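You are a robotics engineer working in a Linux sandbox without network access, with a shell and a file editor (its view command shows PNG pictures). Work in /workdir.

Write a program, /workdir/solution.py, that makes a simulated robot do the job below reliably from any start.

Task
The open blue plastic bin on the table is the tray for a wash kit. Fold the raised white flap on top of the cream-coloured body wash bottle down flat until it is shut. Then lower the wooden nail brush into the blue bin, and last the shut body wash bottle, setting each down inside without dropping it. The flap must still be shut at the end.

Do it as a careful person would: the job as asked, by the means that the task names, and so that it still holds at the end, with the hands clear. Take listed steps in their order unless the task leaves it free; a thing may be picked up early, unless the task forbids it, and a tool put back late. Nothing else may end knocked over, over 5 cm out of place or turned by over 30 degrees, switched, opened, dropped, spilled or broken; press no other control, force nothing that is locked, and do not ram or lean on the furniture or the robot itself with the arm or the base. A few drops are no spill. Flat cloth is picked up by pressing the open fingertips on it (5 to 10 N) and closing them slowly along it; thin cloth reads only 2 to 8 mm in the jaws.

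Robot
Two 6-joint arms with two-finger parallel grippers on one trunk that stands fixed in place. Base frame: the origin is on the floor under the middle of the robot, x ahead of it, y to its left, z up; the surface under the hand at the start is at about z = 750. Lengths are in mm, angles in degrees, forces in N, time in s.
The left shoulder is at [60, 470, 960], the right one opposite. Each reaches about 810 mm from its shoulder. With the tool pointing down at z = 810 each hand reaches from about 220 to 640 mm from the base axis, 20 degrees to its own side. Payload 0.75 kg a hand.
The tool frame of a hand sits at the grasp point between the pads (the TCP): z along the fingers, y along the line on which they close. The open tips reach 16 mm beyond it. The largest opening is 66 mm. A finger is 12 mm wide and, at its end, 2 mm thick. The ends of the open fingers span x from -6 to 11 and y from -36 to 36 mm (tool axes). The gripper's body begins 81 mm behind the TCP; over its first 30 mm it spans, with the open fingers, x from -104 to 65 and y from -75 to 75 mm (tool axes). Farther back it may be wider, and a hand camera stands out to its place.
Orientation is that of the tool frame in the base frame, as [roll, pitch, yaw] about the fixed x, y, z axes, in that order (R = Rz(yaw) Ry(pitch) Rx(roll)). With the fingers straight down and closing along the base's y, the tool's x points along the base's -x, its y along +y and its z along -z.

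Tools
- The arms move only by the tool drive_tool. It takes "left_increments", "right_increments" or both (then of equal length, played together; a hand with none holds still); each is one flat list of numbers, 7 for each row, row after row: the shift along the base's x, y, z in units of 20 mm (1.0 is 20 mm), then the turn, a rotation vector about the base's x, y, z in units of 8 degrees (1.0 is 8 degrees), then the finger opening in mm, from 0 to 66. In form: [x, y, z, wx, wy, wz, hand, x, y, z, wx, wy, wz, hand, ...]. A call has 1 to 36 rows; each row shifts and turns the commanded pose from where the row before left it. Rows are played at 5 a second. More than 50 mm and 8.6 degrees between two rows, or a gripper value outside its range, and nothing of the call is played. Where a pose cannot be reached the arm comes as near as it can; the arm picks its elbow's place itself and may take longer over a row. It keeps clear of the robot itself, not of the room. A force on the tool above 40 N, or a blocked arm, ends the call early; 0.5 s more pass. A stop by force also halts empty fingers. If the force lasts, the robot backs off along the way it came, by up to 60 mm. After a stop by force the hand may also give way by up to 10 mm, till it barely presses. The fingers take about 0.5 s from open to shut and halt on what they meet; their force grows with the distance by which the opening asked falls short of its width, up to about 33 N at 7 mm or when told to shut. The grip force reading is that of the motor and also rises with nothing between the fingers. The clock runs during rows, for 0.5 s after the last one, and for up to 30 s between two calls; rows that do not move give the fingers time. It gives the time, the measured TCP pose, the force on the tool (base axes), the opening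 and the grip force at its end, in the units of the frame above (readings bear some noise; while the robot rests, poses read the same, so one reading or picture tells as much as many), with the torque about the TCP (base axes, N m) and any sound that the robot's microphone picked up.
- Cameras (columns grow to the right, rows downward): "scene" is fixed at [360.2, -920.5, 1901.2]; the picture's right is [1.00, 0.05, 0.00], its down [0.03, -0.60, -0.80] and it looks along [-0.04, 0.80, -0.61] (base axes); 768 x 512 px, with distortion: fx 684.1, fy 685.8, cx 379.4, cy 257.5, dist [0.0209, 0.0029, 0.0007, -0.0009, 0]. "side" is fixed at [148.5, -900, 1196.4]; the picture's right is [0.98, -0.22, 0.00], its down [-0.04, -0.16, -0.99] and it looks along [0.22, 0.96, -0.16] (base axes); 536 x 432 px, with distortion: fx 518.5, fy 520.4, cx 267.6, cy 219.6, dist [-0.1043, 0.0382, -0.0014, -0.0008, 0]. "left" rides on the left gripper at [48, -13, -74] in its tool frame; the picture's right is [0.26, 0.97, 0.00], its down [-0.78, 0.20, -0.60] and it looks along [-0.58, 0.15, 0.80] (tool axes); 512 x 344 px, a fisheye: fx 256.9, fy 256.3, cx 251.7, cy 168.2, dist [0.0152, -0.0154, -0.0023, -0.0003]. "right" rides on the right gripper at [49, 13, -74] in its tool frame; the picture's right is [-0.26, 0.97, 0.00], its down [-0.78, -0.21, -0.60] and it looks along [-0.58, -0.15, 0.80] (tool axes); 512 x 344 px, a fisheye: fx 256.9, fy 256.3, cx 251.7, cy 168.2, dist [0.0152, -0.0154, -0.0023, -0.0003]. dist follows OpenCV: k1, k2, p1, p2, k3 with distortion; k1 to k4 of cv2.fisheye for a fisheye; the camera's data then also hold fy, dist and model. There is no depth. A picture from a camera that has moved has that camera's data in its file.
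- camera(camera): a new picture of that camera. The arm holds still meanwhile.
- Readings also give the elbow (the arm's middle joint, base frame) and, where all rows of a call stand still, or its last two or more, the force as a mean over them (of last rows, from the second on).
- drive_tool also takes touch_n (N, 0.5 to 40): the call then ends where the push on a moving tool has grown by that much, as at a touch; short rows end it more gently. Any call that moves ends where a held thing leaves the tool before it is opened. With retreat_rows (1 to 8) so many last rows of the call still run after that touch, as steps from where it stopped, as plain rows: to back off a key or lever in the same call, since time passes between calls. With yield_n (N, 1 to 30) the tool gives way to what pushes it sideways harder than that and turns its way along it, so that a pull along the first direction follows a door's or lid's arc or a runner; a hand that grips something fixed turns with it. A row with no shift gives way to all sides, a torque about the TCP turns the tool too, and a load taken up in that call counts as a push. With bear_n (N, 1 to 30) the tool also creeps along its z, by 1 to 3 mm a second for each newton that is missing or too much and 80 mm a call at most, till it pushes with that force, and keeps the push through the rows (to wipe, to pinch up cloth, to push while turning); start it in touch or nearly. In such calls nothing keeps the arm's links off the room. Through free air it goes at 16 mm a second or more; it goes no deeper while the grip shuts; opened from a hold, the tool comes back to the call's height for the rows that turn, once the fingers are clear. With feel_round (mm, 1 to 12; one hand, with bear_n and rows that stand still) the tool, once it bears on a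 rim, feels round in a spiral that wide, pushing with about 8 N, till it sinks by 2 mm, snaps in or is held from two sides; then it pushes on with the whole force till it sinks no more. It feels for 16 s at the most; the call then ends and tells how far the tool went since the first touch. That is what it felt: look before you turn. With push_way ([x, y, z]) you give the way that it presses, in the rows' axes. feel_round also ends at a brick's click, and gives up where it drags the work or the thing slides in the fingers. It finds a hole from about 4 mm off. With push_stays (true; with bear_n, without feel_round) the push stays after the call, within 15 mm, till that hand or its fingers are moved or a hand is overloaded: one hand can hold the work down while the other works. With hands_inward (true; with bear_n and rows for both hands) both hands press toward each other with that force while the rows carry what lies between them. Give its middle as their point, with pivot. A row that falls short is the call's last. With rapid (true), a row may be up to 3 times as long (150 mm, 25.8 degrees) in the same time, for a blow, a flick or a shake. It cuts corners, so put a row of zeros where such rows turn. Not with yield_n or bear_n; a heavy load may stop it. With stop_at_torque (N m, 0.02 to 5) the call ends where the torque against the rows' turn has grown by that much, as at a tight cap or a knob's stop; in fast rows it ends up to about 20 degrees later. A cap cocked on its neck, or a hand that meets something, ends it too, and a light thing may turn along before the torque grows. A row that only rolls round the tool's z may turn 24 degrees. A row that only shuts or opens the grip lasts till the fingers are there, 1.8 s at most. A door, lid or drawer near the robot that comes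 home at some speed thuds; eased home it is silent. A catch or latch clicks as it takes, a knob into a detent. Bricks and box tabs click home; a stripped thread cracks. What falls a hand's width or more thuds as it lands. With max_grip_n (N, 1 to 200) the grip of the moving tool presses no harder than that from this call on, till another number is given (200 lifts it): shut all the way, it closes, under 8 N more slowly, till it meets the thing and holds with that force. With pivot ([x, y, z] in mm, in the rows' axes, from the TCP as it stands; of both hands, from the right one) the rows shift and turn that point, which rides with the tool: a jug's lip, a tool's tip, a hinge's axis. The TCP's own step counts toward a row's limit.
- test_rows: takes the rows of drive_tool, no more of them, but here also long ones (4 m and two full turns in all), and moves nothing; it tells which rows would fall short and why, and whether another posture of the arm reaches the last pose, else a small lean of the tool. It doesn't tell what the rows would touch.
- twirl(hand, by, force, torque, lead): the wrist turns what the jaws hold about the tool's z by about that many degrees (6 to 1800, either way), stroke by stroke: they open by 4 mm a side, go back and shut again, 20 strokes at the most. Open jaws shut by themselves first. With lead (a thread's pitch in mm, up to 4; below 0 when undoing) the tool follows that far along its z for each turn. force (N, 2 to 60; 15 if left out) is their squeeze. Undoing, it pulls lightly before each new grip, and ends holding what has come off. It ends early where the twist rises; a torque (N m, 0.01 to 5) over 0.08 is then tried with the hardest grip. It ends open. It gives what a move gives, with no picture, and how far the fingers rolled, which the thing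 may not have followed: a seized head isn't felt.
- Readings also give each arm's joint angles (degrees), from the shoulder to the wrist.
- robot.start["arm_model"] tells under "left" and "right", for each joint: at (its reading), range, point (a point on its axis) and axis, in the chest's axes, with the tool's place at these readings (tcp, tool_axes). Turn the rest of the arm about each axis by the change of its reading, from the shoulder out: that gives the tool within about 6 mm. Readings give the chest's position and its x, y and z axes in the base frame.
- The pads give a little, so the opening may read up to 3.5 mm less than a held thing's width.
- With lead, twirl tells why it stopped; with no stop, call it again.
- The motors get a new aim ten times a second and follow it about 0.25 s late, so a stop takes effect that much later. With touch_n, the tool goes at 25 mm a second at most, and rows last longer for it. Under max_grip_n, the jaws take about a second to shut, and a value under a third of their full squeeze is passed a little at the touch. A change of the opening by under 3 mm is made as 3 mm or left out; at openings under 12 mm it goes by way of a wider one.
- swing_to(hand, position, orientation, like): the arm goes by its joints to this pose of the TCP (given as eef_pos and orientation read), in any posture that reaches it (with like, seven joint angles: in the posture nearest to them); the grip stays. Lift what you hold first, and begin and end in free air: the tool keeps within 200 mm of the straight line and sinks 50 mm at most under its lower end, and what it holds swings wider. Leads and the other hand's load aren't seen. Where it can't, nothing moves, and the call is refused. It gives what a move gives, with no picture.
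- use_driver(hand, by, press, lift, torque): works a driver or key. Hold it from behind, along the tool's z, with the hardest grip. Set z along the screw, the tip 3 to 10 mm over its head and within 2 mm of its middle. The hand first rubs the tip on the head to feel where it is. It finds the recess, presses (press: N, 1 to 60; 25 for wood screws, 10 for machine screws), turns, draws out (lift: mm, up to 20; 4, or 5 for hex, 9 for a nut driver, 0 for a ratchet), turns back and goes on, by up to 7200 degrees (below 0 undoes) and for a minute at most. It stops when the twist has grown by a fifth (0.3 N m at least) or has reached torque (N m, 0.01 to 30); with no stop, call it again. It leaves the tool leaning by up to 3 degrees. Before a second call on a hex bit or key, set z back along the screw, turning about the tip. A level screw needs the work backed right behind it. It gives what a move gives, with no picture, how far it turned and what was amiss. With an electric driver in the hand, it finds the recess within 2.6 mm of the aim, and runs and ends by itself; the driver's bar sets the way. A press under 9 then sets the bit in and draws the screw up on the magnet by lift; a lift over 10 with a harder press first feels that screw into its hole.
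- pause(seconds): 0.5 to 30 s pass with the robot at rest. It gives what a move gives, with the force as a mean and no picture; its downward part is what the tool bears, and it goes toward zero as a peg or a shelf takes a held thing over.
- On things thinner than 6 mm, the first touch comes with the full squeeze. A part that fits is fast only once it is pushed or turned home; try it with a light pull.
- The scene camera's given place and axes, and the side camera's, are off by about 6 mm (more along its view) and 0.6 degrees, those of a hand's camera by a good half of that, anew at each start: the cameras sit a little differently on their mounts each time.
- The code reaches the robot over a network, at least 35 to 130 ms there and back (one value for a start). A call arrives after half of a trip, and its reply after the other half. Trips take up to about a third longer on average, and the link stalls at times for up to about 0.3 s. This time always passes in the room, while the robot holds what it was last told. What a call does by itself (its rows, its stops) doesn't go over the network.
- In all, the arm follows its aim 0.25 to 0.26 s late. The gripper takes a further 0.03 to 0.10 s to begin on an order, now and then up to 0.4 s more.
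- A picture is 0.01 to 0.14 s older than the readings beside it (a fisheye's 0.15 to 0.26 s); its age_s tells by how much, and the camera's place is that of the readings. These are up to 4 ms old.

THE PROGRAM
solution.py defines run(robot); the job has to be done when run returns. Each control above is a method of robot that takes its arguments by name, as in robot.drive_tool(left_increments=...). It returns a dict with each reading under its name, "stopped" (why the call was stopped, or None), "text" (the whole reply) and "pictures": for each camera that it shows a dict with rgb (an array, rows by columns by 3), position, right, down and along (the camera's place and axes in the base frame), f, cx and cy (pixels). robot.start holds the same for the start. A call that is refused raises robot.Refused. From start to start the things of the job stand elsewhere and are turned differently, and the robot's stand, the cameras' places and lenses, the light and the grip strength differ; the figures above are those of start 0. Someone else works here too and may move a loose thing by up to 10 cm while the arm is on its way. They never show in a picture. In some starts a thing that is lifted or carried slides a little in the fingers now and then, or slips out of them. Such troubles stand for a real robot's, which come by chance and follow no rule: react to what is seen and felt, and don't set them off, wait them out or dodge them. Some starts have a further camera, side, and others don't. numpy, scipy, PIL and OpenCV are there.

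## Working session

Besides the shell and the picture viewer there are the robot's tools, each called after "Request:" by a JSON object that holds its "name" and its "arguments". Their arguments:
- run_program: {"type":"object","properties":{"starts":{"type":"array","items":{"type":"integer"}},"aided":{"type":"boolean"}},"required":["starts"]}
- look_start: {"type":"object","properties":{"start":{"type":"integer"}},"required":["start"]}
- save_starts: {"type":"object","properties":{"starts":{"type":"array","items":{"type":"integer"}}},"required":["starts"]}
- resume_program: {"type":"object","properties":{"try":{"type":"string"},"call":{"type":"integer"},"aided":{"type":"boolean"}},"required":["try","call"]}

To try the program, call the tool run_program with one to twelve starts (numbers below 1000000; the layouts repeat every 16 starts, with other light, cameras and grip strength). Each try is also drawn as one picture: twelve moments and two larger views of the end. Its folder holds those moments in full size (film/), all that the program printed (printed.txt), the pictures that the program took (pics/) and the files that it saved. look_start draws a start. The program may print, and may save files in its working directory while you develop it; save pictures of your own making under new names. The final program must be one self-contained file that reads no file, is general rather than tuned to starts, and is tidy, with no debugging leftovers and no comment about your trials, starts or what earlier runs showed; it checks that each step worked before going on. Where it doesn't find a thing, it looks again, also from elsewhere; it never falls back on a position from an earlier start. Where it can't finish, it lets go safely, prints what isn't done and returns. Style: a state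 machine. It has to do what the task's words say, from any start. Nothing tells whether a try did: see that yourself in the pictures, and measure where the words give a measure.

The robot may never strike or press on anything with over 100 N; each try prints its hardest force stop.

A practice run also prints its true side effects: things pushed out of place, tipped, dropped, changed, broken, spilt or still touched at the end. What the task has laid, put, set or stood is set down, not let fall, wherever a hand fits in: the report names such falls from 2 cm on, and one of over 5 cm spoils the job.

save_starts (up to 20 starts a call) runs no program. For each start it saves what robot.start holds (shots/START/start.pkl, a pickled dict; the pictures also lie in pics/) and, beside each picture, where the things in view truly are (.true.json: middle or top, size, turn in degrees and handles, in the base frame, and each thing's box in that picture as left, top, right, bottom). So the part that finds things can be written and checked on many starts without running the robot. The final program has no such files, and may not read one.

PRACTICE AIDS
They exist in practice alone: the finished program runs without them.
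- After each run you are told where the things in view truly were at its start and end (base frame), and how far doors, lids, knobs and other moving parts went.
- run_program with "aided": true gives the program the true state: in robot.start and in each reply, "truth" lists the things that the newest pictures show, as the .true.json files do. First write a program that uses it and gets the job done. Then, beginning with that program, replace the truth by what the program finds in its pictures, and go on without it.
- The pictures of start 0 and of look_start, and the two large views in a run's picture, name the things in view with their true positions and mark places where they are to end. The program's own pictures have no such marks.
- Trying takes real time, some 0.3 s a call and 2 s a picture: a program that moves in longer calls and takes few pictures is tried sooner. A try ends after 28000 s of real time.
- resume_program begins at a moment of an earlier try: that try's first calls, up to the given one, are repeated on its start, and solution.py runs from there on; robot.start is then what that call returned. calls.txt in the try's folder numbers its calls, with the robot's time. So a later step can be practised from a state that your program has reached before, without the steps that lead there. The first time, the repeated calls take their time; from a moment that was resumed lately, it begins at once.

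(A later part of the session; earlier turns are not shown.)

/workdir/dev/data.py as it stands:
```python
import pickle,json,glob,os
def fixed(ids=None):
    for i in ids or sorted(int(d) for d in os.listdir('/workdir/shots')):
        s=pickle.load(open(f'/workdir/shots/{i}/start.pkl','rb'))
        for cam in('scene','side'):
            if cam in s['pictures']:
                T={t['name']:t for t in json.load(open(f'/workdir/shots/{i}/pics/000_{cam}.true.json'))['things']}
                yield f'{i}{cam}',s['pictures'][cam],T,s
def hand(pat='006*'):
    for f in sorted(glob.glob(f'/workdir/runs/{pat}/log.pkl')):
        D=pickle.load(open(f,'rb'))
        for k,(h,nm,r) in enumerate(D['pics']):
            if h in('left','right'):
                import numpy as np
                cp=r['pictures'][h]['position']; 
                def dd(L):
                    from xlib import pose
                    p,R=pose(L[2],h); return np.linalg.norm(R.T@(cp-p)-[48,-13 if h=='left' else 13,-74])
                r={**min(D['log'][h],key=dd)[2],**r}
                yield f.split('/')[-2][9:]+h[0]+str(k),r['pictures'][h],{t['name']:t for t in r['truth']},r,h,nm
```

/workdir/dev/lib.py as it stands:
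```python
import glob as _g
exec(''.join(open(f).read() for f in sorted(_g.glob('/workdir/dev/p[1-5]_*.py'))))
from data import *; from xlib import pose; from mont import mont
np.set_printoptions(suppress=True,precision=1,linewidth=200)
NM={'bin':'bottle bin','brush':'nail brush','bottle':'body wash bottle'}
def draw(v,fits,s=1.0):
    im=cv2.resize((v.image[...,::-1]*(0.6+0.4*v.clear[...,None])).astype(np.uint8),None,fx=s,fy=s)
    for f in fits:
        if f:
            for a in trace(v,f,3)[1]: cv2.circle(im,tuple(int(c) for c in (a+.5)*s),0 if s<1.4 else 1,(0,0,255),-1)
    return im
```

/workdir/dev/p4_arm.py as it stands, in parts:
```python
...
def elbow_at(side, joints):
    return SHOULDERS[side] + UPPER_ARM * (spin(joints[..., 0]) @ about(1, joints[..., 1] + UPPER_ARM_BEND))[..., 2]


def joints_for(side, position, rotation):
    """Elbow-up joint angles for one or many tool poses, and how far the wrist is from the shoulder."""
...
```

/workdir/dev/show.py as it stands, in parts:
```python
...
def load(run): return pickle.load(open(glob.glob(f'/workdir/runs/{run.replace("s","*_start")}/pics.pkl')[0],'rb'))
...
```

```bash
cd /workdir/dev; cat p6_job.py
```

```text
# ---------------------------------------------------------------- the job

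RAISED_FLAP, NEARLY_FLAT = 110.0, 22.0
SURE, PLAUSIBLE = 0.45, 0.22  # scores of a fit
RELAY_COST = 8.0  # what it counts to set a thing down on its way and take it anew
MOST_SETBACKS = 14


class State(Enum):
    DECIDE = auto()
    SEARCH = auto()
    FOLD = auto()
    PRESS = auto()
    PICK = auto()
    PLACE = auto()
    INSPECT = auto()
    RECOVER = auto()
    END = auto()


class Job:
    """The state machine. Each state's method does one step, checks it, and returns the next state."""

    def __init__(self, robot):
        self.robot = robot
        self.arms = [Arm(robot, side) for side in SHOULDERS]
        self.arm = None
        self.room_views = {name: View(picture) for name, picture in robot.start["pictures"].items()
                           if name not in SHOULDERS}
        self.view = None
        self.things, self.lost, self.visited = {}, {}, []
        self.latched = False
        self.unchecked = None  # the thing that has been set into the bin but not yet seen there
        self.target = self.transfer = self.grip = self.drop = None
        self.relayed = set()
        self.setbacks = 0

    def run(self):
        steps = {State.DECIDE: self.decide, State.SEARCH: self.search, State.FOLD: self.fold, State.PRESS: self.press,
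                 State.PICK: self.pick, State.PLACE: self.place, State.INSPECT: self.inspect, State.RECOVER: self.recover}
        state = State.DECIDE
        while state is not State.END:
            try:
                state = steps[state]()
            except (Setback, self.robot.Refused) as trouble:
                print(f"{state.name.lower()}: {trouble}")
                if isinstance(trouble, Slipped):
                    self.forget(self.target, self.arm.position)
                self.setbacks += 1
                state = State.RECOVER if self.setbacks <= MOST_SETBACKS + 2 else State.END
        self.report()

    def report(self):
        undone = [] if self.latched else ["the flap is not known to be shut"]
        undone += [f"the {name} is not in the bin" for name in ("brush", "bottle") if not self.stowed(name)]
        print("Not done: " + "; ".join(undone) if undone else "The flap is shut, and brush and bottle are in the bin.")

    # ---- what is known

    def others(self, name):
        return [thing for thing in self.things.values() if thing.name != name]

    def stowed(self, name):
        return name in self.things and "bin" in self.things and inside_bin(self.things["bin"], self.things[name].foot)

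    def forget(self, name, near=None):
        """Mark a thing as lost, to be sought first near its last place or the given one."""
        if name in self.things:
            thing = self.things.pop(name)
            self.lost[name] = thing if near is None else replace(thing, foot=np.array([*near[:2], TABLE_Z]))

    def models(self, name):
        """The ways in which the named thing may be found."""
        model = self.things.get(name) or self.lost.get(name) or Thing(name, TABLE_Z * UP, flap=RAISED_FLAP)
        if name != "bottle":
            return [replace(model, flap=0.0)]
        return [replace(model, flap=flap) for flap in ((0.0, RAISED_FLAP) if model.flap < 100 else (RAISED_FLAP,))]

    def note(self, fit):
        """Take over a fit from the working hand's camera; tells how far the thing is from where it was thought."""
        thing, known = fit.thing, self.things.get(fit.thing.name) or self.lost.get(fit.thing.name)
        if known and (thing.name == "brush" or thing.name == "bottle" and thing.flap < 40):
            thing = replace(thing, yaw=known.yaw + wrap(thing.yaw - known.yaw, 180))
        if known and thing.name == "bin":
            turned = wrap(thing.yaw - known.yaw, 180)
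            for content in self.others("bin"):
                if inside_bin(known, content.foot):
                    self.things[content.name] = replace(content, yaw=content.yaw + turned,
                                                        foot=thing.foot + spin(turned) @ (content.foot - known.foot))
        if thing.name == "bottle" and thing.flap > NEARLY_FLAT:
            self.latched = False
        shift = np.linalg.norm(thing.foot - known.foot) if known else np.inf
        if shift > 20:
            self.visited.append(thing)
        self.things[thing.name] = thing
        self.arm.learn(fit)
        return shift

    # ---- looking

    def use(self, arm):
        """Make this the working arm, once the other one is out of the way. With None, both arms make way."""
        for other in self.arms:
            if other is not arm:
                other.park()
        self.arm = arm

    def survey(self):
        """Take new pictures of the room, with both arms out of the way."""
        self.use(None)
        self.room_views = {name: View(self.robot.camera(camera=name)["pictures"][name]) for name in self.room_views}

    def sight(self, expected, trust=0.0, half_size=140):
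        """The best fit of a thing in a new picture of the working hand's camera."""
        self.view = self.arm.view()
        return self.identify(expected, trust, half_size)

    def identify(self, expected, trust, half_size=140):
        """The best fit of a thing in the latest picture. A fit within trust mm of the expected place counts more."""
        name, view = expected.name, copy.copy(self.view)
        for other in self.others(name):
            if not (self.arm.load and other.name == self.target):
                view.hide([as_read(view, view.guess(other), part) for part in screens(other, expected, view.position)], 3)
        flaps = {expected.flap} | ({0.0, 35.0, 70.0} if name == "bottle" and expected.flap < 100 else set())
        fits = [track(view, replace(expected, flap=flap)) for flap in flaps]
        if not self.arm.load:
            fits += [replace(fit, score=fit.score - 0.03) for fit in find(view, self.models(name), expected.foot, half_size)[:1]]
        fit = max(fits, key=lambda fit: fit.score)
        if name == "bin":
            reverse = track(view, replace(fit.thing, yaw=wrap(fit.thing.yaw + 180)))
            fit = reverse if reverse.score > fit.score + 0.02 * (name in self.things) else fit
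            if fit.score > SURE and fit.shown > 0.6:
                fit = self.untwist(view, fit)
        as_expected = np.linalg.norm(fit.thing.foot - expected.foot) < trust and not self.arm.load
        return replace(fit, score=fit.score + 0.17 * as_expected)

    def untwist(self, view, fit):
        """Find once how far the hand is turned about the vertical, from the bin's yaw as the fixed cameras see it."""
        if self.arm.waist_lean[2]:
            return fit
        room = max((track(other, fit.thing) for other in self.room_views.values()), key=lambda other: other.score)
        twist = wrap(room.thing.yaw - fit.thing.yaw)
        if room.score < SURE or abs(twist) > 11:
            return fit
        self.arm.waist_lean = self.arm.waist_lean + twist * UP
        foot = view.pivot + spin(twist) @ (fit.thing.foot - view.pivot)
        lean = turn_of(spin(twist) @ turn(fit.lean))
        return refine(view, Fit(replace(fit.thing, foot=foot, yaw=room.thing.yaw), lean, fit.rise), FINE)

    def look_from_afar(self, thing, trust, margin, wish, lowest=FREE_HEIGHT, over_point=None, also=()):
        """The fit of a thing where it should be, sought from new angles until it shows well; or None."""
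        room = Room([], self.visited + [thing] * (trust > 0))
        for attempt, swing in enumerate((0, 40, -40)):
            pose = look_pose(self.arm, [thing, *also], room, margin + 20 * attempt, lowest, spin(swing) @ wish, over_point)
            self.arm.travel(*pose, lowest, tolerance=15.0)
            fit = self.sight(thing, trust)
            if fit.score > SURE and fit.shown > (0.2 if self.arm.load else 0.5):
                return fit
            if fit.score > PLAUSIBLE + 0.1 and np.linalg.norm(fit.thing.foot - thing.foot) > trust:
                thing, trust = fit.thing, 0.0
            elif fit.score < PLAUSIBLE and (attempt or not trust):
                break
        return None

    def revisit(self, name, wish, **options):
        """Look at a known thing again, and once more if it has moved; tells whether it was seen at rest."""
        for _ in range(3):
            fit = self.look_from_afar(self.things[name], 25.0, 0 if self.arm.load else 12, wish, **options)
            if not fit:
                break
            if self.note(fit) < 20:
                return True
        return False

    def confirm(self, name, wish, **options):
        if not self.revisit(name, wish, **options):
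            self.forget(name)
            raise Setback(f"the {name} is not where it was")

    def unmoved(self, thing):
        """Whether a fixed camera shows the thing just as it did before."""
        for name, before in self.room_views.items():
            old, new = track(before, thing), track(View(self.robot.camera(camera=name)["pictures"][name]), thing)
            if min(old.score, new.score) > SURE - 0.1 and np.linalg.norm(new.thing.foot - old.thing.foot) < 8:
                return np.linalg.norm(new.thing.foot - thing.foot) < 45
        return False

    def look_closely(self, name):
        """Look from where the hand is; tells how far the thing is from where it was thought."""
        fit = self.sight(self.things[name], 15.0)
        if fit.score < SURE:
            raise Setback(f"the {name} does not show from close by")
        return self.note(fit)

    def line_up(self, name, pose_for):
        """Go to a pose near the thing, and follow it until a picture shows it where it was thought."""
        for _ in range(4):
            position, rotation = pose_for(self.things[name])
            if np.linalg.norm((position - self.arm.position)[:2]) < 25 and self.arm.position[2] < position[2] + 40:
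                self.arm.move(position, rotation, 4.0)
            else:
                self.arm.travel(position, rotation, FREE_HEIGHT)
            shift = self.look_closely(name)
            if shift < 6:
                return
            if shift > 25:
                raise Setback(f"the {name} has moved")
        raise Setback(f"the {name} does not keep its place")

    def leads(self, name):
        """Fits of the named thing that are worth a closer look: its last place, then what the cameras suggest."""
        if name in self.lost:
            yield Fit(self.lost[name], np.zeros(3))
        if self.setbacks:
            self.survey()
        fits = [fit for view in self.room_views.values() for fit in find(view, self.models(name), (450, 0), 700)]
        yield from (fit for fit in best_apart(fits)[:3] if fit.score > PLAUSIBLE)
        for arm in self.arms:
            for inward, pitch in ((50, 10), (50, 35), (80, 25), (15, 10), (15, 35)):
                self.use(arm)
                bearing = -np.sign(arm.shoulder[1]) * inward
                position = arm.shoulder + spin(bearing) @ [220 + inward + 2 * pitch, 0, 130]
                arm.travel(position, attitude(bearing, pitch), FREE_HEIGHT, 20.0)
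                yield from (fit for fit in find(arm.view(), self.models(name), (450, 0), 700)[:1] if fit.score > PLAUSIBLE + 0.1)

    # ---- states

    def decide(self):
        if self.setbacks > MOST_SETBACKS:
            self.use(None)
            return State.END
        self.target = next((name for name in ("bottle", "bin", "brush") if name not in self.things), None)
        if self.target:
            return State.SEARCH
        if self.things["bottle"].flap > NEARLY_FLAT:
            return State.FOLD
        if not self.latched:
            return State.PRESS
        if self.unchecked:
            return State.INSPECT
        self.target = next((name for name in ("brush", "bottle") if not self.stowed(name)), None)
        if self.target:
            return State.PICK
        self.use(None)
        return State.END

    def search(self):
        name = self.target
        for lead in self.leads(name):
            foot = lead.thing.foot
            self.use(min(self.arms, key=lambda arm: arm.distance(foot) - 60 * (arm is self.arm)))
            fit = self.look_from_afar(lead.thing, 45.0 * (lead.score > SURE), 45, attitude(self.arm.bearing(foot)))
            if fit:
                self.note(fit)
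                return State.DECIDE
        if name != "bin" and name in self.lost and "bin" in self.things and inside_bin(self.things["bin"], self.lost[name].foot):
            print(f"The {name} was left in the bin and shows nowhere else.")
            self.things[name] = self.lost[name]
            return State.DECIDE
        self.setbacks += 4
        raise Setback(f"the {name} is not found")

    def take_stance(self):
        """Choose the arm and its stance for work on the flap."""
        plans = {arm: plan_sweep(arm, self.things["bottle"], self.others("bottle")) for arm in self.arms}
        arm = min(plans, key=lambda arm: plans[arm][1] - (arm is self.arm))
        if plans[arm][1] > UNFIT:
            raise Setback("the flap is out of reach")
        self.use(arm)
        return arm, plans[arm][0]

    def fold(self):
        """Carry the flap over with one open finger, along the arc of its hinge, so that the bottle stays put."""
        arm, stance = self.take_stance()
        self.confirm("bottle", sweep_poses(self.things["bottle"], [90], stance)[0][1])

        def above_start(bottle):
            position, rotation = sweep_poses(bottle, [bottle.flap + 25], stance)[0]
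            return arm.raised(position, rotation, bottle.foot[2] + 248), rotation

        self.line_up("bottle", above_start)
        bottle, clicks = self.things["bottle"], arm.clicks
        start, *arc = sweep_poses(bottle, np.linspace(bottle.flap + 25, 12, int(bottle.flap / 16) + 3), stance)
        arm.move(*start)
        for pose in arc:
            arm.follow([pose], 8.0)
        arm.lift(bottle.foot[2] + 245)
        self.things["bottle"] = replace(bottle, flap=10.0)
        self.latched = arm.clicks > clicks
        self.look_closely("bottle")
        if self.things["bottle"].flap > NEARLY_FLAT:
            raise Setback("the flap is still up")
        return State.DECIDE

    def press(self):
        """Press the front of the flap down with the shut fingertips until it clicks."""
        arm, stance = self.take_stance()

        def above_flap(bottle, height=45):
            rotation = sweep_poses(bottle, [0], stance)[0][1]
            position = bottle.to_base([0, -11, FLAP_TOP]) - TIP_LENGTH * rotation[:, 2]
            return arm.raised(position, rotation, position[2] + height), rotation

        self.line_up("bottle", above_flap)
        arm.set_opening(0.0)
        arm.move(*above_flap(self.things["bottle"], 14), tolerance=2.0)
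        clicks = arm.clicks
        pushed = arm.press_down(32.0, 42.0, lambda: arm.clicks > clicks)
        arm.shift((pushed + 20) * UP)
        arm.lift(self.things["bottle"].foot[2] + 245)
        arm.set_opening(WIDE_OPEN)
        self.latched = arm.clicks > clicks
        self.look_closely("bottle")
        self.latched |= pushed > 28 and self.things["bottle"].flap < 4
        if not self.latched:
            raise Setback("the flap has not clicked shut")
        return State.DECIDE

    def plan_transfer(self):
        """Plan to take the target to the bin, or first to a spot from where that is easier."""
        thing, others, tray = self.things[self.target], self.others(self.target), self.things["bin"]
        *plan, cost = best_transfer(self.arms, thing, others, tray)
        worst = cost
        if cost > RELAY_COST + 6 and (cost > UNFIT or thing.name not in self.relayed):
            self.survey()
            for spot in bare_spots(self.room_views["scene"], list(self.things.values()), self.arms):
                for yaw in range(0, 180, 45):
                    site = replace(thing, foot=spot, yaw=yaw)
                    *first_leg, first = best_transfer(self.arms, thing, others, site)
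                    second = best_transfer(self.arms, site, others, tray)[3]
                    if first + second + RELAY_COST < cost:
                        plan, cost, worst = first_leg, first + second + RELAY_COST, max(first, second)
        if worst > UNFIT:
            raise Setback(f"there is no way to bring the {thing.name} to the bin")
        self.transfer, self.grip, self.drop = plan

    def pick(self):
        name = self.target
        self.plan_transfer()
        arm, site = self.transfer.arm, self.transfer.site
        self.use(arm)
        if site.name == "bin" and not arm.waist_lean[2]:
            self.confirm("bin", attitude(arm.bearing(site.foot)))
            site = self.things["bin"]
        before = self.things[name]
        self.confirm(name, one(self.transfer.pick_poses(self.grip[None]))[1])
        if np.linalg.norm(self.things[name].foot - before.foot) > 35:
            raise Setback(f"the {name} has moved")
        transfer = self.transfer = Transfer(arm, self.things[name], self.others(name), site)
        self.grip, self.drop, cost = transfer.plan()
        if cost > UNFIT:
            raise Setback(f"the {name} is out of this arm's reach")
        grips = self.grip[None]

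        def approach(thing):
            transfer.thing = thing
            return one(transfer.approach_poses(grips))

        self.line_up(name, approach)
        transfer.thing = self.things[name]
        position, rotation = one(transfer.pick_poses(grips))
        arm.move(position - 22 * rotation[:, 2], rotation, 4.0)
        arm.move(position, rotation, 4.0)
        if self.look_closely(name) > 12:
            raise Setback(f"the {name} has moved")
        transfer.thing = self.things[name]
        position, rotation = one(transfer.pick_poses(grips))
        if np.linalg.norm(position - arm.position) > 2:
            arm.move(position, rotation, 2.0)
        arm.set_opening(0.0)
        if not 28 < arm.width < 48:
            raise Setback(f"the fingers have missed the {name}")
        arm.held_width = arm.width
        parts = replace(transfer.thing, foot=np.zeros(3), yaw=0.0).parts()
        arm.load = [transfer.in_hand(part, grips)[0] for part in parts]
        arm.lift(transfer.height)
        return State.PLACE

    def place(self):
        arm, name = self.arm, self.target
        if self.transfer.site.name == "bin":
            position, rotation = one(self.transfer.drop_poses(self.grip[None], self.drop[None]))
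            if not (self.revisit("bin", rotation, lowest=self.transfer.height, over_point=position)
                    or self.unmoved(self.things["bin"])):
                self.forget("bin")
                raise Setback("the bin is not where it was")
            transfer = Transfer(arm, self.transfer.thing, self.others(name), self.things["bin"])
            drop, cost = transfer.plan_drop(self.grip, self.drop)
            if cost > UNFIT:
                raise Setback(f"there is no room for the {name}")
            self.set_down(transfer, drop, 14.0)
            self.unchecked = name
        else:
            self.relayed.add(name)
            self.set_down(self.transfer, self.drop, 14.0)
        return State.DECIDE

    def set_down(self, transfer, drop, highest):
        """Lower the held thing until a support is felt, at most highest mm too early; then let go and draw back."""
        arm, name = self.arm, self.target
        position, rotation = one(transfer.drop_poses(self.grip[None], drop[None]))
        arm.travel(arm.raised(position, rotation, position[2] + 45), rotation, transfer.height, tolerance=4.0)
        arm.move(arm.raised(position, rotation, position[2] + 22), rotation, tolerance=3.0)
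        pushed = arm.press_down(42.0, 5.0)
        if pushed < 5 or arm.position[2] > position[2] + highest:
            raise Setback(f"the {name} does not come to rest where it should")
        arm.shift(pushed * UP)
        arm.set_opening(WIDE_OPEN if name == "bottle" else min(arm.width + 20, WIDE_OPEN))
        self.things[name] = transfer.dropped(drop)
        arm.lift(FREE_HEIGHT)
        arm.set_opening(WIDE_OPEN)

    def inspect(self):
        """See the thing that was last set into the bin rest there."""
        name, self.unchecked = self.unchecked, None
        for swing in (0, 70, -70):
            wish = attitude(self.arm.bearing(self.things["bin"].foot) + swing)
            self.confirm("bin", wish, also=[self.things[name]])
            fit = self.identify(self.things[name], 30.0)
            if fit.score > SURE:
                self.note(fit)
                return State.DECIDE
        self.forget(name)
        raise Setback(f"the {name} does not show in the bin")

    def recover(self):
        """Set back what the hand still holds, and bring it up into free air with open fingers."""
        arm = self.arm
        if arm:
            if arm.held_width:
                thing = self.transfer.thing
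                back = Transfer(arm, thing, self.others(thing.name), thing)
                self.set_down(back, np.array([0, 0, 0, self.grip[3], 0]), np.inf)
            if arm.width > 10:
                arm.set_opening(min(arm.width + 20, WIDE_OPEN))
            arm.lift(FREE_HEIGHT)
            arm.set_opening(WIDE_OPEN)
        return State.DECIDE


def run(robot):
    Job(robot).run()
```

```bash
cd /workdir/dev; cat dbg.py lg.sh build.py show.py
```

```text
# ======== development hooks
import pickle as _pk, time as _tm, traceback as _tb
np.set_printoptions(suppress=True,precision=1,linewidth=220)
_NM={'bin':'bottle bin','brush':'nail brush','bottle':'body wash bottle'}
class _R:
    def __init__(s,r): s.r=r; s.start=r.start; s.Refused=r.Refused; s.T={t['name']:t for t in r.start.get('truth',[])}; s.n=0; s.t=0; s.log=open('log.txt','w'); s.pics=[]; s.last=None
    def p(s,*a): print(*a,file=s.log,flush=True)
    def _t(s,r):
        s.n+=1; s.t=r.get('time',s.t)
        for t in r.get('truth',[]):
            o=s.T.get(t['name'])
            if o and t['name'] in _NM.values() and s.job and not(s.job.arm and s.job.arm.held_width and _NM[s.job.target]==t['name']):
                d=np.linalg.norm(np.subtract(t['centre'],o['centre']))
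                if d>2.5 or abs(t['tilt']-o['tilt'])>1: s.p('      !! moved',t['name'],o['centre'],'->',t['centre'],'yaw',o['yaw'],t['yaw'],'tilt',t['tilt'])
            s.T[t['name']]=t
    def drive_tool(s,**k):
        r=s.r.drive_tool(**k); s._t(r); h='left' if 'left_increments' in k else 'right'; rows=np.reshape(k[h+'_increments'],(-1,7))
        ex=[l[:60] for l in r['text'].split('\n') if not l.startswith(('time','left','right','chest','stop'))]
        a=s.job.arm; f=s.T.get('body wash bottle flip lid',{}).get('now'); tr=''
        if a and a.held_width and _NM[s.job.target] in s.T:
            t=s.T[_NM[s.job.target]]; tr=f"held {np.array(t['centre'])-r[h+'_eef_pos']} tilt {t['tilt']} z {t['foot_top_z'][0]}"
            if s.job.target=='bottle': tr+=f" ax {np.degrees(unit(np.subtract(s.T['body wash bottle flip lid']['centre'],t['centre']))[:2])}"
        if a:
            Rm=turn(a.lean)@Rotation.from_euler('xyz',r[h+'_orientation'],degrees=True).as_matrix(); tr+=f" rerr {np.linalg.norm(turn_of(Rm@a.aim.T)):.1f} s{joints_for(h,np.array(r[h+'_eef_pos']),turn(-a.lean)@Rm)[1]:.0f}"
        s.p(f"      .{s.n} t{s.t:.0f} {h[0]} n{len(rows)} d{rows[:,:3].sum(0)*20} at",np.array(r[h+'_eef_pos']),'F',np.array(r[h+'_wrist_force']).round(),'w',r[h+'_gripper_width'],'flap',f,tr,*(['STOP',r['stopped'][11:90]] if r['stopped'] else []),*ex)
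        return r
    def camera(s,**k):
        r=s.r.camera(**k); s._t(r); s.last=r['pictures'][k['camera']]; return r
def _wrap(cls,name,fn):
    old=getattr(cls,name); setattr(cls,name,lambda s,*a,**k:fn(old,s,*a,**k))
def _sight(old,s,exp,*a,**k):
    name=exp.name; f=old(s,exp,*a,**k); R=s.robot; t=R.T.get(_NM[name]); arm=s.arm
    R.pics.append(dict(pic=R.last,tool=(arm.read_position,arm.read_rotation),width=arm.width,load=arm.load,name=name,lean=arm.lean,rise=arm.rise,doubt=arm.doubt,known=vars(exp),things={k:vars(t) for k,t in s.things.items()},truth=dict(R.T),fit=f and {**vars(f),'thing':vars(f.thing)},held=arm.held_width and s.target,call=R.n,side=arm.side))
    if f: R.p(f"   see#{len(R.pics)-1} {name} z{arm.position[2]:.0f} s{f.score:.2f} sh{f.shown:.2f} {f.thing.rest}",f.thing.foot,f'yaw {f.thing.yaw:.0f} flap {f.thing.flap:.0f} lean',f.lean,f'rise {f.rise:.1f}',*(['err',f.thing.foot[:2]-t['centre'][:2],f"{wrap(f.thing.yaw-t['yaw'],360 if name=='bin' else 180):.1f}"] if t else []))
    else: R.p(f'   see#{len(R.pics)-1}',name,'NONE')
    return f
_wrap(Job,'identify',_sight)
def _state(n):
    def f(old,s,*a,**k):
        s.robot.p(f'{n.upper()} {s.target} call {s.robot.n} t {s.robot.t:.0f}')
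        try: return old(s,*a,**k)
        except Exception as e: s.robot.p('  ** SETBACK',repr(e)); raise
    _wrap(Job,n,f)
for _n in 'search fold press pick place inspect recover set_down'.split(): _state(_n)
def _pl(old,s,*a,**k):
    r=old(s,*a,**k); s.arm.robot.p('   plan',s.arm.side,s.site.name,*[np.round(x,1) for x in r]); return r
_wrap(Transfer,'plan_drop',_pl)
def _pt(old,s):
    old(s); t=s.transfer; s.robot.p('   transfer',t.arm.side,t.site.name,t.site.foot,round(t.site.yaw),s.grip,s.drop,'cost',t.pick_cost(s.grip[None]),t.drop_cost(s.grip[None],s.drop[None]))
_wrap(Job,'plan_transfer',_pt)
def _st(old,s):
    r=old(s); s.robot.p('   stance',r[0].side,r[1]); return r
_wrap(Job,'take_stance',_st)
def run(robot):
    R=_R(robot); R.job=None; t0=_tm.time()
    try: R.job=Job(R); R.job.run()
    except Exception: R.p(_tb.format_exc()); print(_tb.format_exc())
    R.p('END',R.t,R.n,'real',round(_tm.time()-t0)); _pk.dump(R.pics,open('pics.pkl','wb'))
#!/bin/bash
# lg.sh run [fromPattern] [n] [all]
f=$(ls -d /workdir/runs/${1/s/*_start})/log.txt
awk -v pat="${2:-.}" '$0~pat{p=1} p' $f | { if [ -z "$4" ]; then grep -v '^      \.'; else cat; fi; } | sed -e 's/  */ /g; s/\[ /[/g; s/ \]/]/g; s/ upright//; s/\. / /g; s/\.\]/]/g; s/flap -\?0\(\.0\)\? //' | cut -c1-200 | head -${3:-60}
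import glob,sys
s=''.join(open(f).read() for f in sorted(glob.glob('/workdir/dev/p[0-6]_*.py')))
if len(sys.argv)>1: s+=open('/workdir/dev/dbg.py').read()
open('/workdir/solution.py','w').write(s)
compile(s,'solution.py','exec'); print(len(s.splitlines()),'lines')
from lib import *
import sys
def load(run): return pickle.load(open(glob.glob(f'/workdir/runs/{run.replace("s","*_start")}/pics.pkl')[0],'rb'))
def mkfit(d): return d and Fit(Thing(**d['thing']),*[d[k] for k in('lean','rise','score','shown')])
def mkview(d):
    p,R=d['tool']; v=View(d['pic'],p,d['lean'],d['rise'],d.get('doubt',2.))
    v.hide([h@R.T+p for h in finger_hulls(d['width'])],4); v.hide([h@R.T+p for h in d.get('load',[])],10)
    if d.get('load'): v.least_share=.25
    return v
if __name__=='__main__':
    ims=[]; w=int(sys.argv[1]); run=None
    for a in sys.argv[2:]:
        if ':' in a: run,a=a.split(':'); P=load(run)
        d=P[int(a)]; v=mkview(d); f=mkfit(d['fit'])
        im=draw(v,[f]); cv2.putText(im,f"{run}#{a} {f.score if f else 0:.2f}",(2,335),0,.6,(0,255,0),2); ims.append(im)
    mont(ims,max(1,1540//w),'../pics/m.png',w)
```

Request:
{"name": "run_program", "arguments": {"starts": [0,2,9,12], "aided": true}}

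```text
start 0: the program ran to its end; ended at 224 s after 127 calls; force stops 2, the hardest at 40 N; side effects: none; picture: runs/011_start0/film.png
truly, at the start (base frame, mm): body wash bottle flip lid middle [301.0, 154.0, 944.0], turned to 110.0 degrees (shut 0.0, open 150.0); nail brush middle [583.0, 261.0, 767.0], turned 105.0 degrees; bottle bin middle [318.0, 361.0, 812.0], turned 88.0 degrees; body wash bottle middle [297.0, 124.0, 838.0], turned -7.0 degrees; kitchen scale tare button middle [504.0, -515.0, 769.0], slid to -0.0 (shut 0.0, open 2.0); bottle cap middle [550.0, -280.0, 831.0], turned -85.0 degrees; kitchen scale middle [590.0, -460.0, 759.0], turned -90.0 degrees; medium travel bottle middle [550.0, -280.0, 793.0], turned -85.0 degrees; bottle cap middle [640.0, -285.0, 831.0], turned -95.0 degrees; medium travel bottle middle [640.0, -285.0, 793.0], turned -95.0 degrees; white spray button middle [649.0, 496.0, 859.0], slid to -0.0 (shut 0.0, open 5.0); mixing cup middle [735.0, -395.0, 800.0], turned 0.0 degrees; spray top middle [649.0, 496.0, 803.0], turned -25.0 degrees
truly, at the end (base frame, mm): body wash bottle flip lid middle [278.0, 356.0, 934.0], turned to -0.0 degrees (shut 0.0, open 150.0); nail brush middle [359.0, 356.0, 771.0], turned -81.0 degrees; bottle bin middle [318.0, 361.0, 812.0], turned 88.0 degrees; body wash bottle middle [277.0, 356.0, 842.0], turned 49.0 degrees; bottle cap middle [550.0, -280.0, 831.0], turned -85.0 degrees; kitchen scale tare button middle [504.0, -515.0, 769.0], slid to -0.0 (shut 0.0, open 2.0); medium travel bottle middle [550.0, -280.0, 793.0], turned -85.0 degrees
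truly, parts that move: body wash bottle flip lid turns from 0 (shut) to 150 (open) degrees: 110 at the start, -0 to 110 on the way, -0 at the end; kitchen scale tare button slides from 0 (shut) to 2 (open) mm: -0 at the start, -0 to -0 on the way, -0 at the end; white spray button slides from 0 (shut) to 5 (open) mm: -0 at the start, -0 to -0 on the way, -0 at the end; blue spray button slides from 0 (shut) to 5 (open) mm: -0 at the start, -0 to -0 on the way, -0 at the end; soap pump slides from 0 (shut) to 11 (open) mm: -0 at the start, -0 to -0 on the way, -0 at the end; pump swivel turns from 0 (shut) to 360 (open) degrees: 0 at the start, 0 to 0 on the way, 0 at the end
search: the arm is held up
search: the arm is held up
search: the arm is held up
The flap is shut, and brush and bottle are in the bin.

start 2: the program ran to its end; ended at 352 s after 179 calls; force stops 0; side effects: none; picture: runs/011_start2/film.png
truly, at the start (base frame, mm): body wash bottle flip lid middle [314.0, -249.0, 944.0], turned to 110.0 degrees (shut 0.0, open 150.0); nail brush middle [503.0, -44.0, 767.0], turned -96.0 degrees; bottle bin middle [575.0, 157.0, 812.0], turned -19.0 degrees; body wash bottle middle [320.0, -220.0, 838.0], turned 168.0 degrees; bottle cap middle [550.0, -280.0, 831.0], turned -85.0 degrees; jar lid middle [540.0, -333.0, 779.0], turned 0.0 degrees; medium travel bottle middle [550.0, -280.0, 793.0], turned -85.0 degrees; travel jar middle [540.0, -333.0, 766.0], turned 0.0 degrees; bottle cap middle [640.0, -285.0, 831.0], turned -95.0 degrees; kitchen scale tare button middle [504.0, -515.0, 769.0], slid to -0.0 (shut 0.0, open 2.0); medium travel bottle middle [640.0, -285.0, 793.0], turned -95.0 degrees; kitchen scale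 middle [590.0, -460.0, 759.0], turned -90.0 degrees
truly, at the end (base frame, mm): body wash bottle flip lid middle [595.0, 200.0, 934.0], turned to -0.0 degrees (shut 0.0, open 150.0); nail brush middle [580.0, 139.0, 771.0], turned 158.0 degrees; bottle bin middle [575.0, 157.0, 812.0], turned -19.0 degrees; body wash bottle middle [595.0, 200.0, 842.0], turned -10.0 degrees; bottle cap middle [550.0, -280.0, 831.0], turned -85.0 degrees; jar lid middle [540.0, -333.0, 779.0], turned 0.0 degrees; kitchen scale tare button middle [504.0, -515.0, 769.0], slid to -0.0 (shut 0.0, open 2.0)
truly, parts that move: body wash bottle flip lid turns from 0 (shut) to 150 (open) degrees: 110 at the start, -0 to 110 on the way, -0 at the end; kitchen scale tare button slides from 0 (shut) to 2 (open) mm: -0 at the start, -0 to -0 on the way, -0 at the end; white spray button slides from 0 (shut) to 5 (open) mm: -0 at the start, -0 to -0 on the way, -0 at the end; blue spray button slides from 0 (shut) to 5 (open) mm: -0 at the start, -0 to -0 on the way, -0 at the end; soap pump slides from 0 (shut) to 11 (open) mm: -0 at the start, -0 to -0 on the way, -0 at the end; pump swivel turns from 0 (shut) to 360 (open) degrees: 0 at the start, 0 to 0 on the way, 0 at the end
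The flap is shut, and brush and bottle are in the bin.

start 9: the program ran to its end; ended at 267 s after 144 calls; force stops 0; side effects: none; picture: runs/011_start9/film.png
truly, at the start (base frame, mm): body wash bottle flip lid middle [282.0, 32.0, 944.0], turned to 110.0 degrees (shut 0.0, open 150.0); nail brush middle [379.0, -293.0, 767.0], turned -5.0 degrees; bottle bin middle [629.0, 111.0, 812.0], turned 48.0 degrees; body wash bottle middle [254.0, 23.0, 838.0], turned -73.0 degrees; dosing cup middle [470.0, -513.0, 774.0], turned -115.0 degrees; sponge middle [333.0, -544.0, 766.0]; jar lid middle [270.0, -423.0, 779.0], turned -45.0 degrees; bottle cap middle [287.0, -508.0, 768.0], turned 91.0 degrees; bottle cap middle [216.0, -619.0, 831.0], turned -140.0 degrees; travel jar middle [270.0, -423.0, 766.0], turned -45.0 degrees; medium travel bottle middle [249.0, -508.0, 768.0], turned 91.0 degrees; medium travel bottle middle [216.0, -619.0, 793.0], turned -140.0 degrees; funnel middle [301.0, -682.0, 787.0], turned 65.0 degrees; khaki cloth middle [546.0, -722.0, 764.0], its own corners [[354.0, -718.0, 753.0], [455.0, -931.0, 753.0], [745.0, -737.0, 753.0], [651.0, -527.0, 753.0]], 52% lying open; mixing cup middle [205.0, -764.0, 800.0], turned -45.0 degrees
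truly, at the end (base frame, mm): body wash bottle flip lid middle [582.0, 139.0, 934.0], turned to -0.0 degrees (shut 0.0, open 150.0); nail brush middle [667.0, 102.0, 771.0], turned -99.0 degrees; bottle bin middle [629.0, 111.0, 812.0], turned 48.0 degrees; body wash bottle middle [582.0, 138.0, 842.0], turned -136.0 degrees; jar lid middle [270.0, -423.0, 779.0], turned -45.0 degrees; travel jar middle [270.0, -423.0, 766.0], turned -45.0 degrees; bottle cap middle [216.0, -619.0, 831.0], turned -140.0 degrees; bottle cap middle [287.0, -508.0, 768.0], turned 91.0 degrees; medium travel bottle middle [249.0, -508.0, 768.0], turned 91.0 degrees; sponge middle [333.0, -544.0, 766.0]; medium travel bottle middle [216.0, -619.0, 793.0], turned -140.0 degrees; dosing cup middle [470.0, -513.0, 774.0], turned -115.0 degrees
truly, parts that move: body wash bottle flip lid turns from 0 (shut) to 150 (open) degrees: 110 at the start, 0 to 110 on the way, -0 at the end; white spray button slides from 0 (shut) to 5 (open) mm: -0 at the start, -0 to -0 on the way, -0 at the end; blue spray button slides from 0 (shut) to 5 (open) mm: -0 at the start, -0 to -0 on the way, -0 at the end; pump swivel turns from 0 (shut) to 360 (open) degrees: 0 at the start, 0 to 0 on the way, 0 at the end
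The flap is shut, and brush and bottle are in the bin.

start 12: the program ran to its end; ended at 213 s after 113 calls; force stops 0; side effects: none; picture: runs/011_start12/film.png
truly, at the start (base frame, mm): body wash bottle flip lid middle [367.0, -113.0, 944.0], turned to 110.0 degrees (shut 0.0, open 150.0); nail brush middle [553.0, -304.0, 767.0], turned 163.0 degrees; bottle bin middle [558.0, -8.0, 812.0], turned 100.0 degrees; body wash bottle middle [349.0, -89.0, 838.0], turned -144.0 degrees; jar lid middle [352.0, -423.0, 779.0], turned -45.0 degrees; travel jar middle [352.0, -423.0, 766.0], turned -45.0 degrees; bottle cap middle [332.0, -587.0, 831.0], turned -130.0 degrees
truly, at the end (base frame, mm): body wash bottle flip lid middle [516.0, -19.0, 934.0], turned to -0.0 degrees (shut 0.0, open 150.0); nail brush middle [604.0, -2.0, 771.0], turned -104.0 degrees; bottle bin middle [558.0, -8.0, 812.0], turned 100.0 degrees; body wash bottle middle [517.0, -19.0, 842.0], turned -59.0 degrees; jar lid middle [352.0, -423.0, 779.0], turned -45.0 degrees; bottle cap middle [332.0, -587.0, 831.0], turned -130.0 degrees; travel jar middle [352.0, -423.0, 766.0], turned -45.0 degrees; medium travel bottle middle [332.0, -587.0, 793.0], turned -130.0 degrees; bottle cap middle [392.0, -654.0, 831.0], turned -140.0 degrees; medium travel bottle middle [392.0, -654.0, 793.0], turned -140.0 degrees
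truly, parts that move: body wash bottle flip lid turns from 0 (shut) to 150 (open) degrees: 110 at the start, -0 to 110 on the way, -0 at the end; white spray button slides from 0 (shut) to 5 (open) mm: -0 at the start, -0 to -0 on the way, -0 at the end; blue spray button slides from 0 (shut) to 5 (open) mm: -0 at the start, -0 to -0 on the way, -0 at the end
The flap is shut, and brush and bottle are in the bin.
```

```bash
cd /workdir/dev; ./lg.sh 011s0 . 90; echo ------; grep -n "STOP\|SETBACK" ../runs/011_start0/log.txt | cut -c1-260
```

```text
SEARCH bottle call 0 t 0
 see#0 bottle z1026 s0.93 sh0.91 [300.3 124.2 750] yaw -9 flap 108 lean [-3.1 2.5 0] rise 0.9 err [3.3 0.2] -1.8
SEARCH bin call 3 t 11
 ** SETBACK Setback('the arm is held up')
RECOVER bin call 5 t 23
SEARCH bin call 5 t 23
 ** SETBACK Setback('the arm is held up')
RECOVER bin call 10 t 33
SEARCH bin call 10 t 33
 ** SETBACK Setback('the arm is held up')
RECOVER bin call 15 t 42
SEARCH bin call 15 t 42
 see#1 bin z1038 s0.60 sh0.92 [325 360.8 750] yaw 87 lean [-2.9 2.8 0] rise 0.5 err [7 -0.2] -0.6
SEARCH brush call 20 t 50
 see#2 brush z1011 s0.95 sh1.00 [583.6 256.4 750] yaw 105 lean [-4 0 0] rise 0.7 err [0.6 -4.6] -0.1
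FOLD None call 25 t 58
 stance left [0.5 -0.6 0.2]
 see#3 bottle z1022 s1.02 sh1.00 [302 123.9 750] yaw -8 flap 109 lean [-3.5 1.8 0] rise 1.8 err [5 -0.1] -0.9
 see#4 bottle z999 s0.99 sh1.00 [303 124.3 750] yaw -9 flap 110 lean [-3.3 1.8 0] rise 2.1 err [6 0.3] -1.7
 see#5 bottle z990 s0.87 sh0.94 [303.4 123.4 750] yaw -7 flap 5 lean [-3 2.2 0] rise 2.4 err [6.4 -0.6] -0.1
PRESS None call 43 t 83
 stance left [0 -0.5 0.2]
 see#6 bottle z997 s0.92 sh1.00 [303.3 123.8 750] yaw -10 flap 11 lean [-3.4 2 0] rise 4.3 err [6.3 -0.2] -3.0
 see#7 bottle z1000 s0.92 sh1.00 [303 123.4 750] yaw -9 flap 2 lean [-3.4 2.1 0] rise 4.3 err [6 -0.6] -2.3
PICK brush call 59 t 105
 transfer left bin [325 360.8 750] 87 [60.8 -1.2 17 -3.8] [3.4 -42.8 -1.2 -0.9 5.1] cost [1] [1.9]
 see#8 bin z1055 s0.62 sh0.99 [323.5 364.3 750] yaw 88 lean [-3.5 2 0] rise 2.1 err [5.5 3.3] 0.0
 see#9 brush z1005 s1.05 sh1.00 [588 261.5 750] yaw 105 lean [-3.9 -0.1 0] rise 1.7 err [5 0.5] -0.2
 see#10 brush z848 s1.01 sh1.00 [586.2 263.4 750] yaw 104 lean [-3.6 0 0] rise 1.4 err [3.2 2.4] -1.0
 see#11 brush z782 s0.99 sh0.78 [585.8 261.8 750] yaw 103 lean [-3.7 -0.1 0] rise 0.7 err [2.8 0.8] -1.5
 !! moved nail brush [583.0, 261.0, 767.0] -> [586.0, 261.0, 767.0] yaw 105.0 105.0 tilt 0
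PLACE brush call 76 t 138
 see#12 bin z1056 s0.73 sh0.32 [317.3 362.1 750] yaw 88 lean [-3.9 0.5 0] rise 0.7 err [-0.7 1.1] 0.1
 plan left bin [-2.6 -39.3 189 0.1 4.9] 1.8
SET_DOWN brush call 78 t 144
INSPECT None call 95 t 170
 see#13 bin z1054 s0.80 sh0.95 [322.1 362.7 750] yaw 88 lean [-3.6 1.7 -0.1] rise -1.0 err [4.1 1.7] -0.2
 see#14 brush z1052 s0.47 sh1.00 [366.8 356.2 754] yaw -81 lean [-3.9 0.9 0] rise 1.1 err [7.8 0.2] -0.1
PICK bottle call 97 t 172
 transfer left bin [322.1 362.7 750] 88 [-79.9 0.5 0 0] [-4.1 40.8 -38.8 0 0] cost [0] [0]
 see#15 bottle z1011 s0.87 sh1.00 [299.8 124.9 750] yaw -7 lean [-3.7 1.5 -0.1] rise 2.3 err [2.8 0.9] -0.4
 see#16 bottle z981 s0.87 sh1.00 [299.9 124.6 750] yaw -7 lean [-3.6 1.6 -0.1] rise 3.9 err [2.9 0.6] -0.3
 see#17 bottle z922 s0.74 sh1.00 [299.7 124.9 750] yaw 172 lean [-3.4 1.6 -0.1] rise 4.9 err [2.7 0.9] -1.2
PLACE bottle call 108 t 195
 see#18 bin z1083 s0.60 sh0.57 [323.1 358.1 750] yaw 88 lean [-3.9 2.3 -0.1] rise 2.7 err [5.1 -2.9] -0.3
 plan left bin [-5.2 40.7 -39.6 0 0] 0.0
SET_DOWN bottle call 111 t 199
 !! moved body wash bottle [277.0, 353.0, 842.0] -> [276.0, 357.0, 842.0] yaw 49.0 49.0 tilt 1
INSPECT None call 124 t 217
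 see#19 bin z1040 s0.78 sh0.95 [321.7 362.6 750] yaw 87 lean [-3.6 1.5 -0.1] rise 0.2 err [3.7 1.6] -0.5
 see#20 bottle z1037 s0.68 sh1.00 [282.9 357.8 754] yaw 49 lean [-3.9 0.8 -0.1] rise 0.8 err [5.9 1.8] 0.3
END 223.7 127 real 282
------
6:      .4 t20 l n12 d[-125.   217.9   20.8] at [ 132.5  285.4 1054.7] F [-4.  6. -9.] w 66.0 flap 110.0  rerr 11.6 s348 STOP row 11 (left hand): the arm was blocked (upper arm on something outside); the c the left upper arm leant on something, up to 50 N hard
7:      .5 t23 l n11 d[ -4.5  67.  -13.1] at [ 122.8  309.1 1032.2] F [ 1.  2. -2.] w 66.0 flap 110.0  rerr 8.7 s321 STOP row 9 (left hand): the force on the tool passed its limit at 40 N (the readings the left upper arm leant on something, up to 56 N hardest 
8:  ** SETBACK Setback('the arm is held up')
12:      .9 t31 l n8 d[-149.5  -31.9  -84.8] at [ 159.1  361.8 1055.4] F [ 0. -0. -9.] w 66.0 flap 110.0  rerr 3.2 s322 STOP row 8 (left hand): the arm was blocked (upper arm on something outside); the co the left upper arm leant on something, up to 43 N harde
13:      .10 t33 l n6 d[-29.    2.8 -19.5] at [ 155.8  364.8 1043.1] F [ -2.  -0. -10.] w 66.0 flap 110.0  rerr 5.1 s312 STOP row 5 (left hand): the force on the tool passed its limit at 40 N (the readings the left upper arm leant on something, up to 43 N hard
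14:  ** SETBACK Setback('the arm is held up')
18:      .14 t41 l n8 d[-157.9  -46.3  -80.3] at [ 161.   351.9 1059.7] F [  3.   4. -10.] w 66.0 flap 110.0  rerr 3.6 s334 STOP row 8 (left hand): the arm was blocked (upper arm on something outside); the co the left upper arm leant on something, up to 44 N h
19:      .15 t42 l n7 d[-33.4   2.8 -17.7] at [ 156.2  351.6 1048.9] F [34. -0. 10.] w 66.0 flap 110.0  rerr 5.3 s324 STOP row 4 (left hand): the arm was blocked (upper arm on something outside); the co the left upper arm leant on something, up to 47 N hardest
20:  ** SETBACK Setback('the arm is held up')
71:      .61 t113 l n14 d[-135.4  266.6   31.8] at [ 170.   373.4 1059.8] F [-3.  7. -9.] w 66.0 flap -0.0  rerr 1.4 s330 STOP row 14 (left hand): the arm was blocked (upper arm on something outside); the c the left upper arm leant on something, up to 18 N har
```

View /workdir/runs/011_start0/film.png

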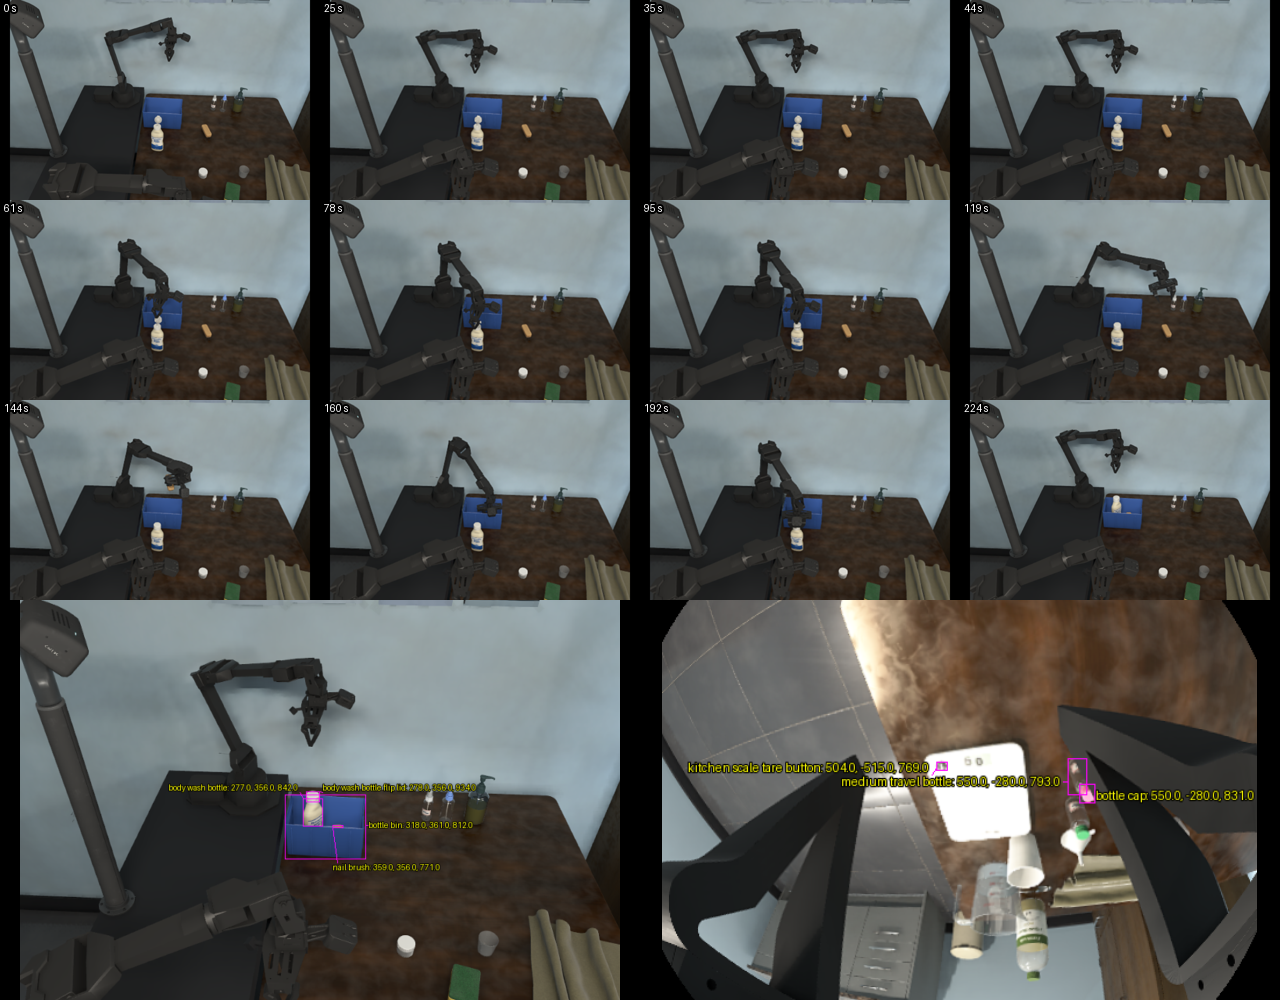

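```bash
cd /workdir/dev; ls ../runs/011_start0; head -c 1500 ../runs/011_start0/calls.txt; cat > /tmp/e.py <<'E'
import sys; sys.path.insert(0,'/workdir/dev')
from lib import *
import re
for run in sorted(glob.glob('/workdir/runs/011_*')):
    P=pickle.load(open(run+'/pics.pkl','rb'))
    print(run)
    for i,d in enumerate(P):
        j,s=joints_for(d['side'],*d['tool']); e=elbow_at(d['side'],j)
        if e[0]<40: print('  ',i,d['name'],d['side'],d['tool'][0],j,e)
E
python3 /tmp/e.py; grep -c "leant" ../runs/*/log.txt
```

```text
calls.txt
film
film.png
log.txt
pics
pics.pkl
printed.txt
solution.py
1 6.5 s drive_tool
2 10.6 s drive_tool
3 10.7 s camera
4 19.7 s drive_tool
5 22.9 s drive_tool
6 25.3 s drive_tool
7 25.4 s camera
8 25.6 s camera
9 31.3 s drive_tool
10 32.8 s drive_tool
11 34.8 s drive_tool
12 34.9 s camera
13 35.0 s camera
14 40.7 s drive_tool
15 42.1 s drive_tool
16 44.1 s drive_tool
17 44.2 s camera
18 44.4 s camera
19 50.3 s drive_tool
20 50.4 s camera
21 53.7 s drive_tool
22 53.8 s camera
23 53.9 s camera
24 57.8 s drive_tool
25 57.9 s camera
26 61.4 s drive_tool
27 61.5 s camera
28 64.2 s drive_tool
29 64.3 s camera
30 67.6 s drive_tool
31 68.8 s drive_tool
32 70.0 s drive_tool
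33 71.4 s drive_tool
34 72.8 s drive_tool
35 74.2 s drive_tool
36 75.7 s drive_tool
37 76.9 s drive_tool
38 78.1 s drive_tool
39 79.3 s drive_tool
40 80.6 s drive_tool
41 81.8 s drive_tool
42 83.2 s drive_tool
43 83.3 s camera
44 87.2 s drive_tool
45 88.5 s drive_tool
46 89.7 s drive_tool
47 89.8 s camera
48 93.2 s drive_tool
49 94.6 s drive_tool
50 95.9 s drive_tool
51 96.9 s drive_tool
52 97.9 s drive_tool
53 98.9 s drive_tool
54 100.0 s drive_tool
55 101.0 s drive_tool
56 102.2 s drive_tool
57 103.6 s drive_tool
58 105.0 s drive_tool
59 105.2 s camera
60 109.2 s drive_tool
61 112.7 s drive_tool
62 114.2 s drive_tool
63 114.3 s camera
64 119.1 s drive_tool
65 119.2 s camera
66 121.0 s drive_tool
67 122.6 s drive_tool
68 126.2 s drive_tool
69 126.3 s camera
70 128.6 s drive_tool
71 129.8 s drive_tool
72 131.0 s drive_tool
73 131.1 s camera
74 132.4 s drive_tool
75 133.7 s driv/workdir/runs/011_start0
   1 bin left [ 155.8  315.9 1037.5] [-58.9 -27.9 121.4   0.7  95.3 -51.8] [  14.9  544.8 1253.2]
   8 bin left [ 170.9  375.9 1050.4] [-45.3 -42.5 127.2   3.6  94.  -32.3] [ -51.6  582.7 1221.6]
   13 bin left [ 230.7  367.  1053.2] [-40.6 -25.7 117.3   9.5  96.3 -16.9] [   2.1  519.6 1256.2]
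   14 brush left [ 230.7  367.  1053.2] [-40.6 -25.7 117.3   9.5  96.3 -16.9] [   2.1  519.6 1256.2]
   18 bin left [ 217.2  258.1 1078.2] [-54.9 -19.6 106.7   1.9  90.5 -22.5] [  34.7  506.  1262.7]
   19 bin left [ 215.3  370.1 1037. ] [-37.7 -26.6 120.8   4.6  95.8 -15.1] [  -3.8  519.3 1255.1]
   20 bottle left [ 215.3  370.1 1037. ] [-37.7 -26.6 120.8   4.6  95.8 -15.1] [  -3.8  519.3 1255.1]
/workdir/runs/011_start12
/workdir/runs/011_start2
   0 bottle right [ 205.4 -300.6 1019.4] [ 45.7 -24.4 122.    4.1  84.    5. ] [  11.6 -519.6 1257.9]
/workdir/runs/011_start9
../runs/009_start3/log.txt:0
../runs/010_start0/log.txt:0
../runs/010_start12/log.txt:0
../runs/010_start2/log.txt:0
../runs/010_start9/log.txt:0
../runs/011_start0/log.txt:12
../runs/011_start12/log.txt:0
../runs/011_start2/log.txt:0
../runs/011_start9/log.txt:0
```

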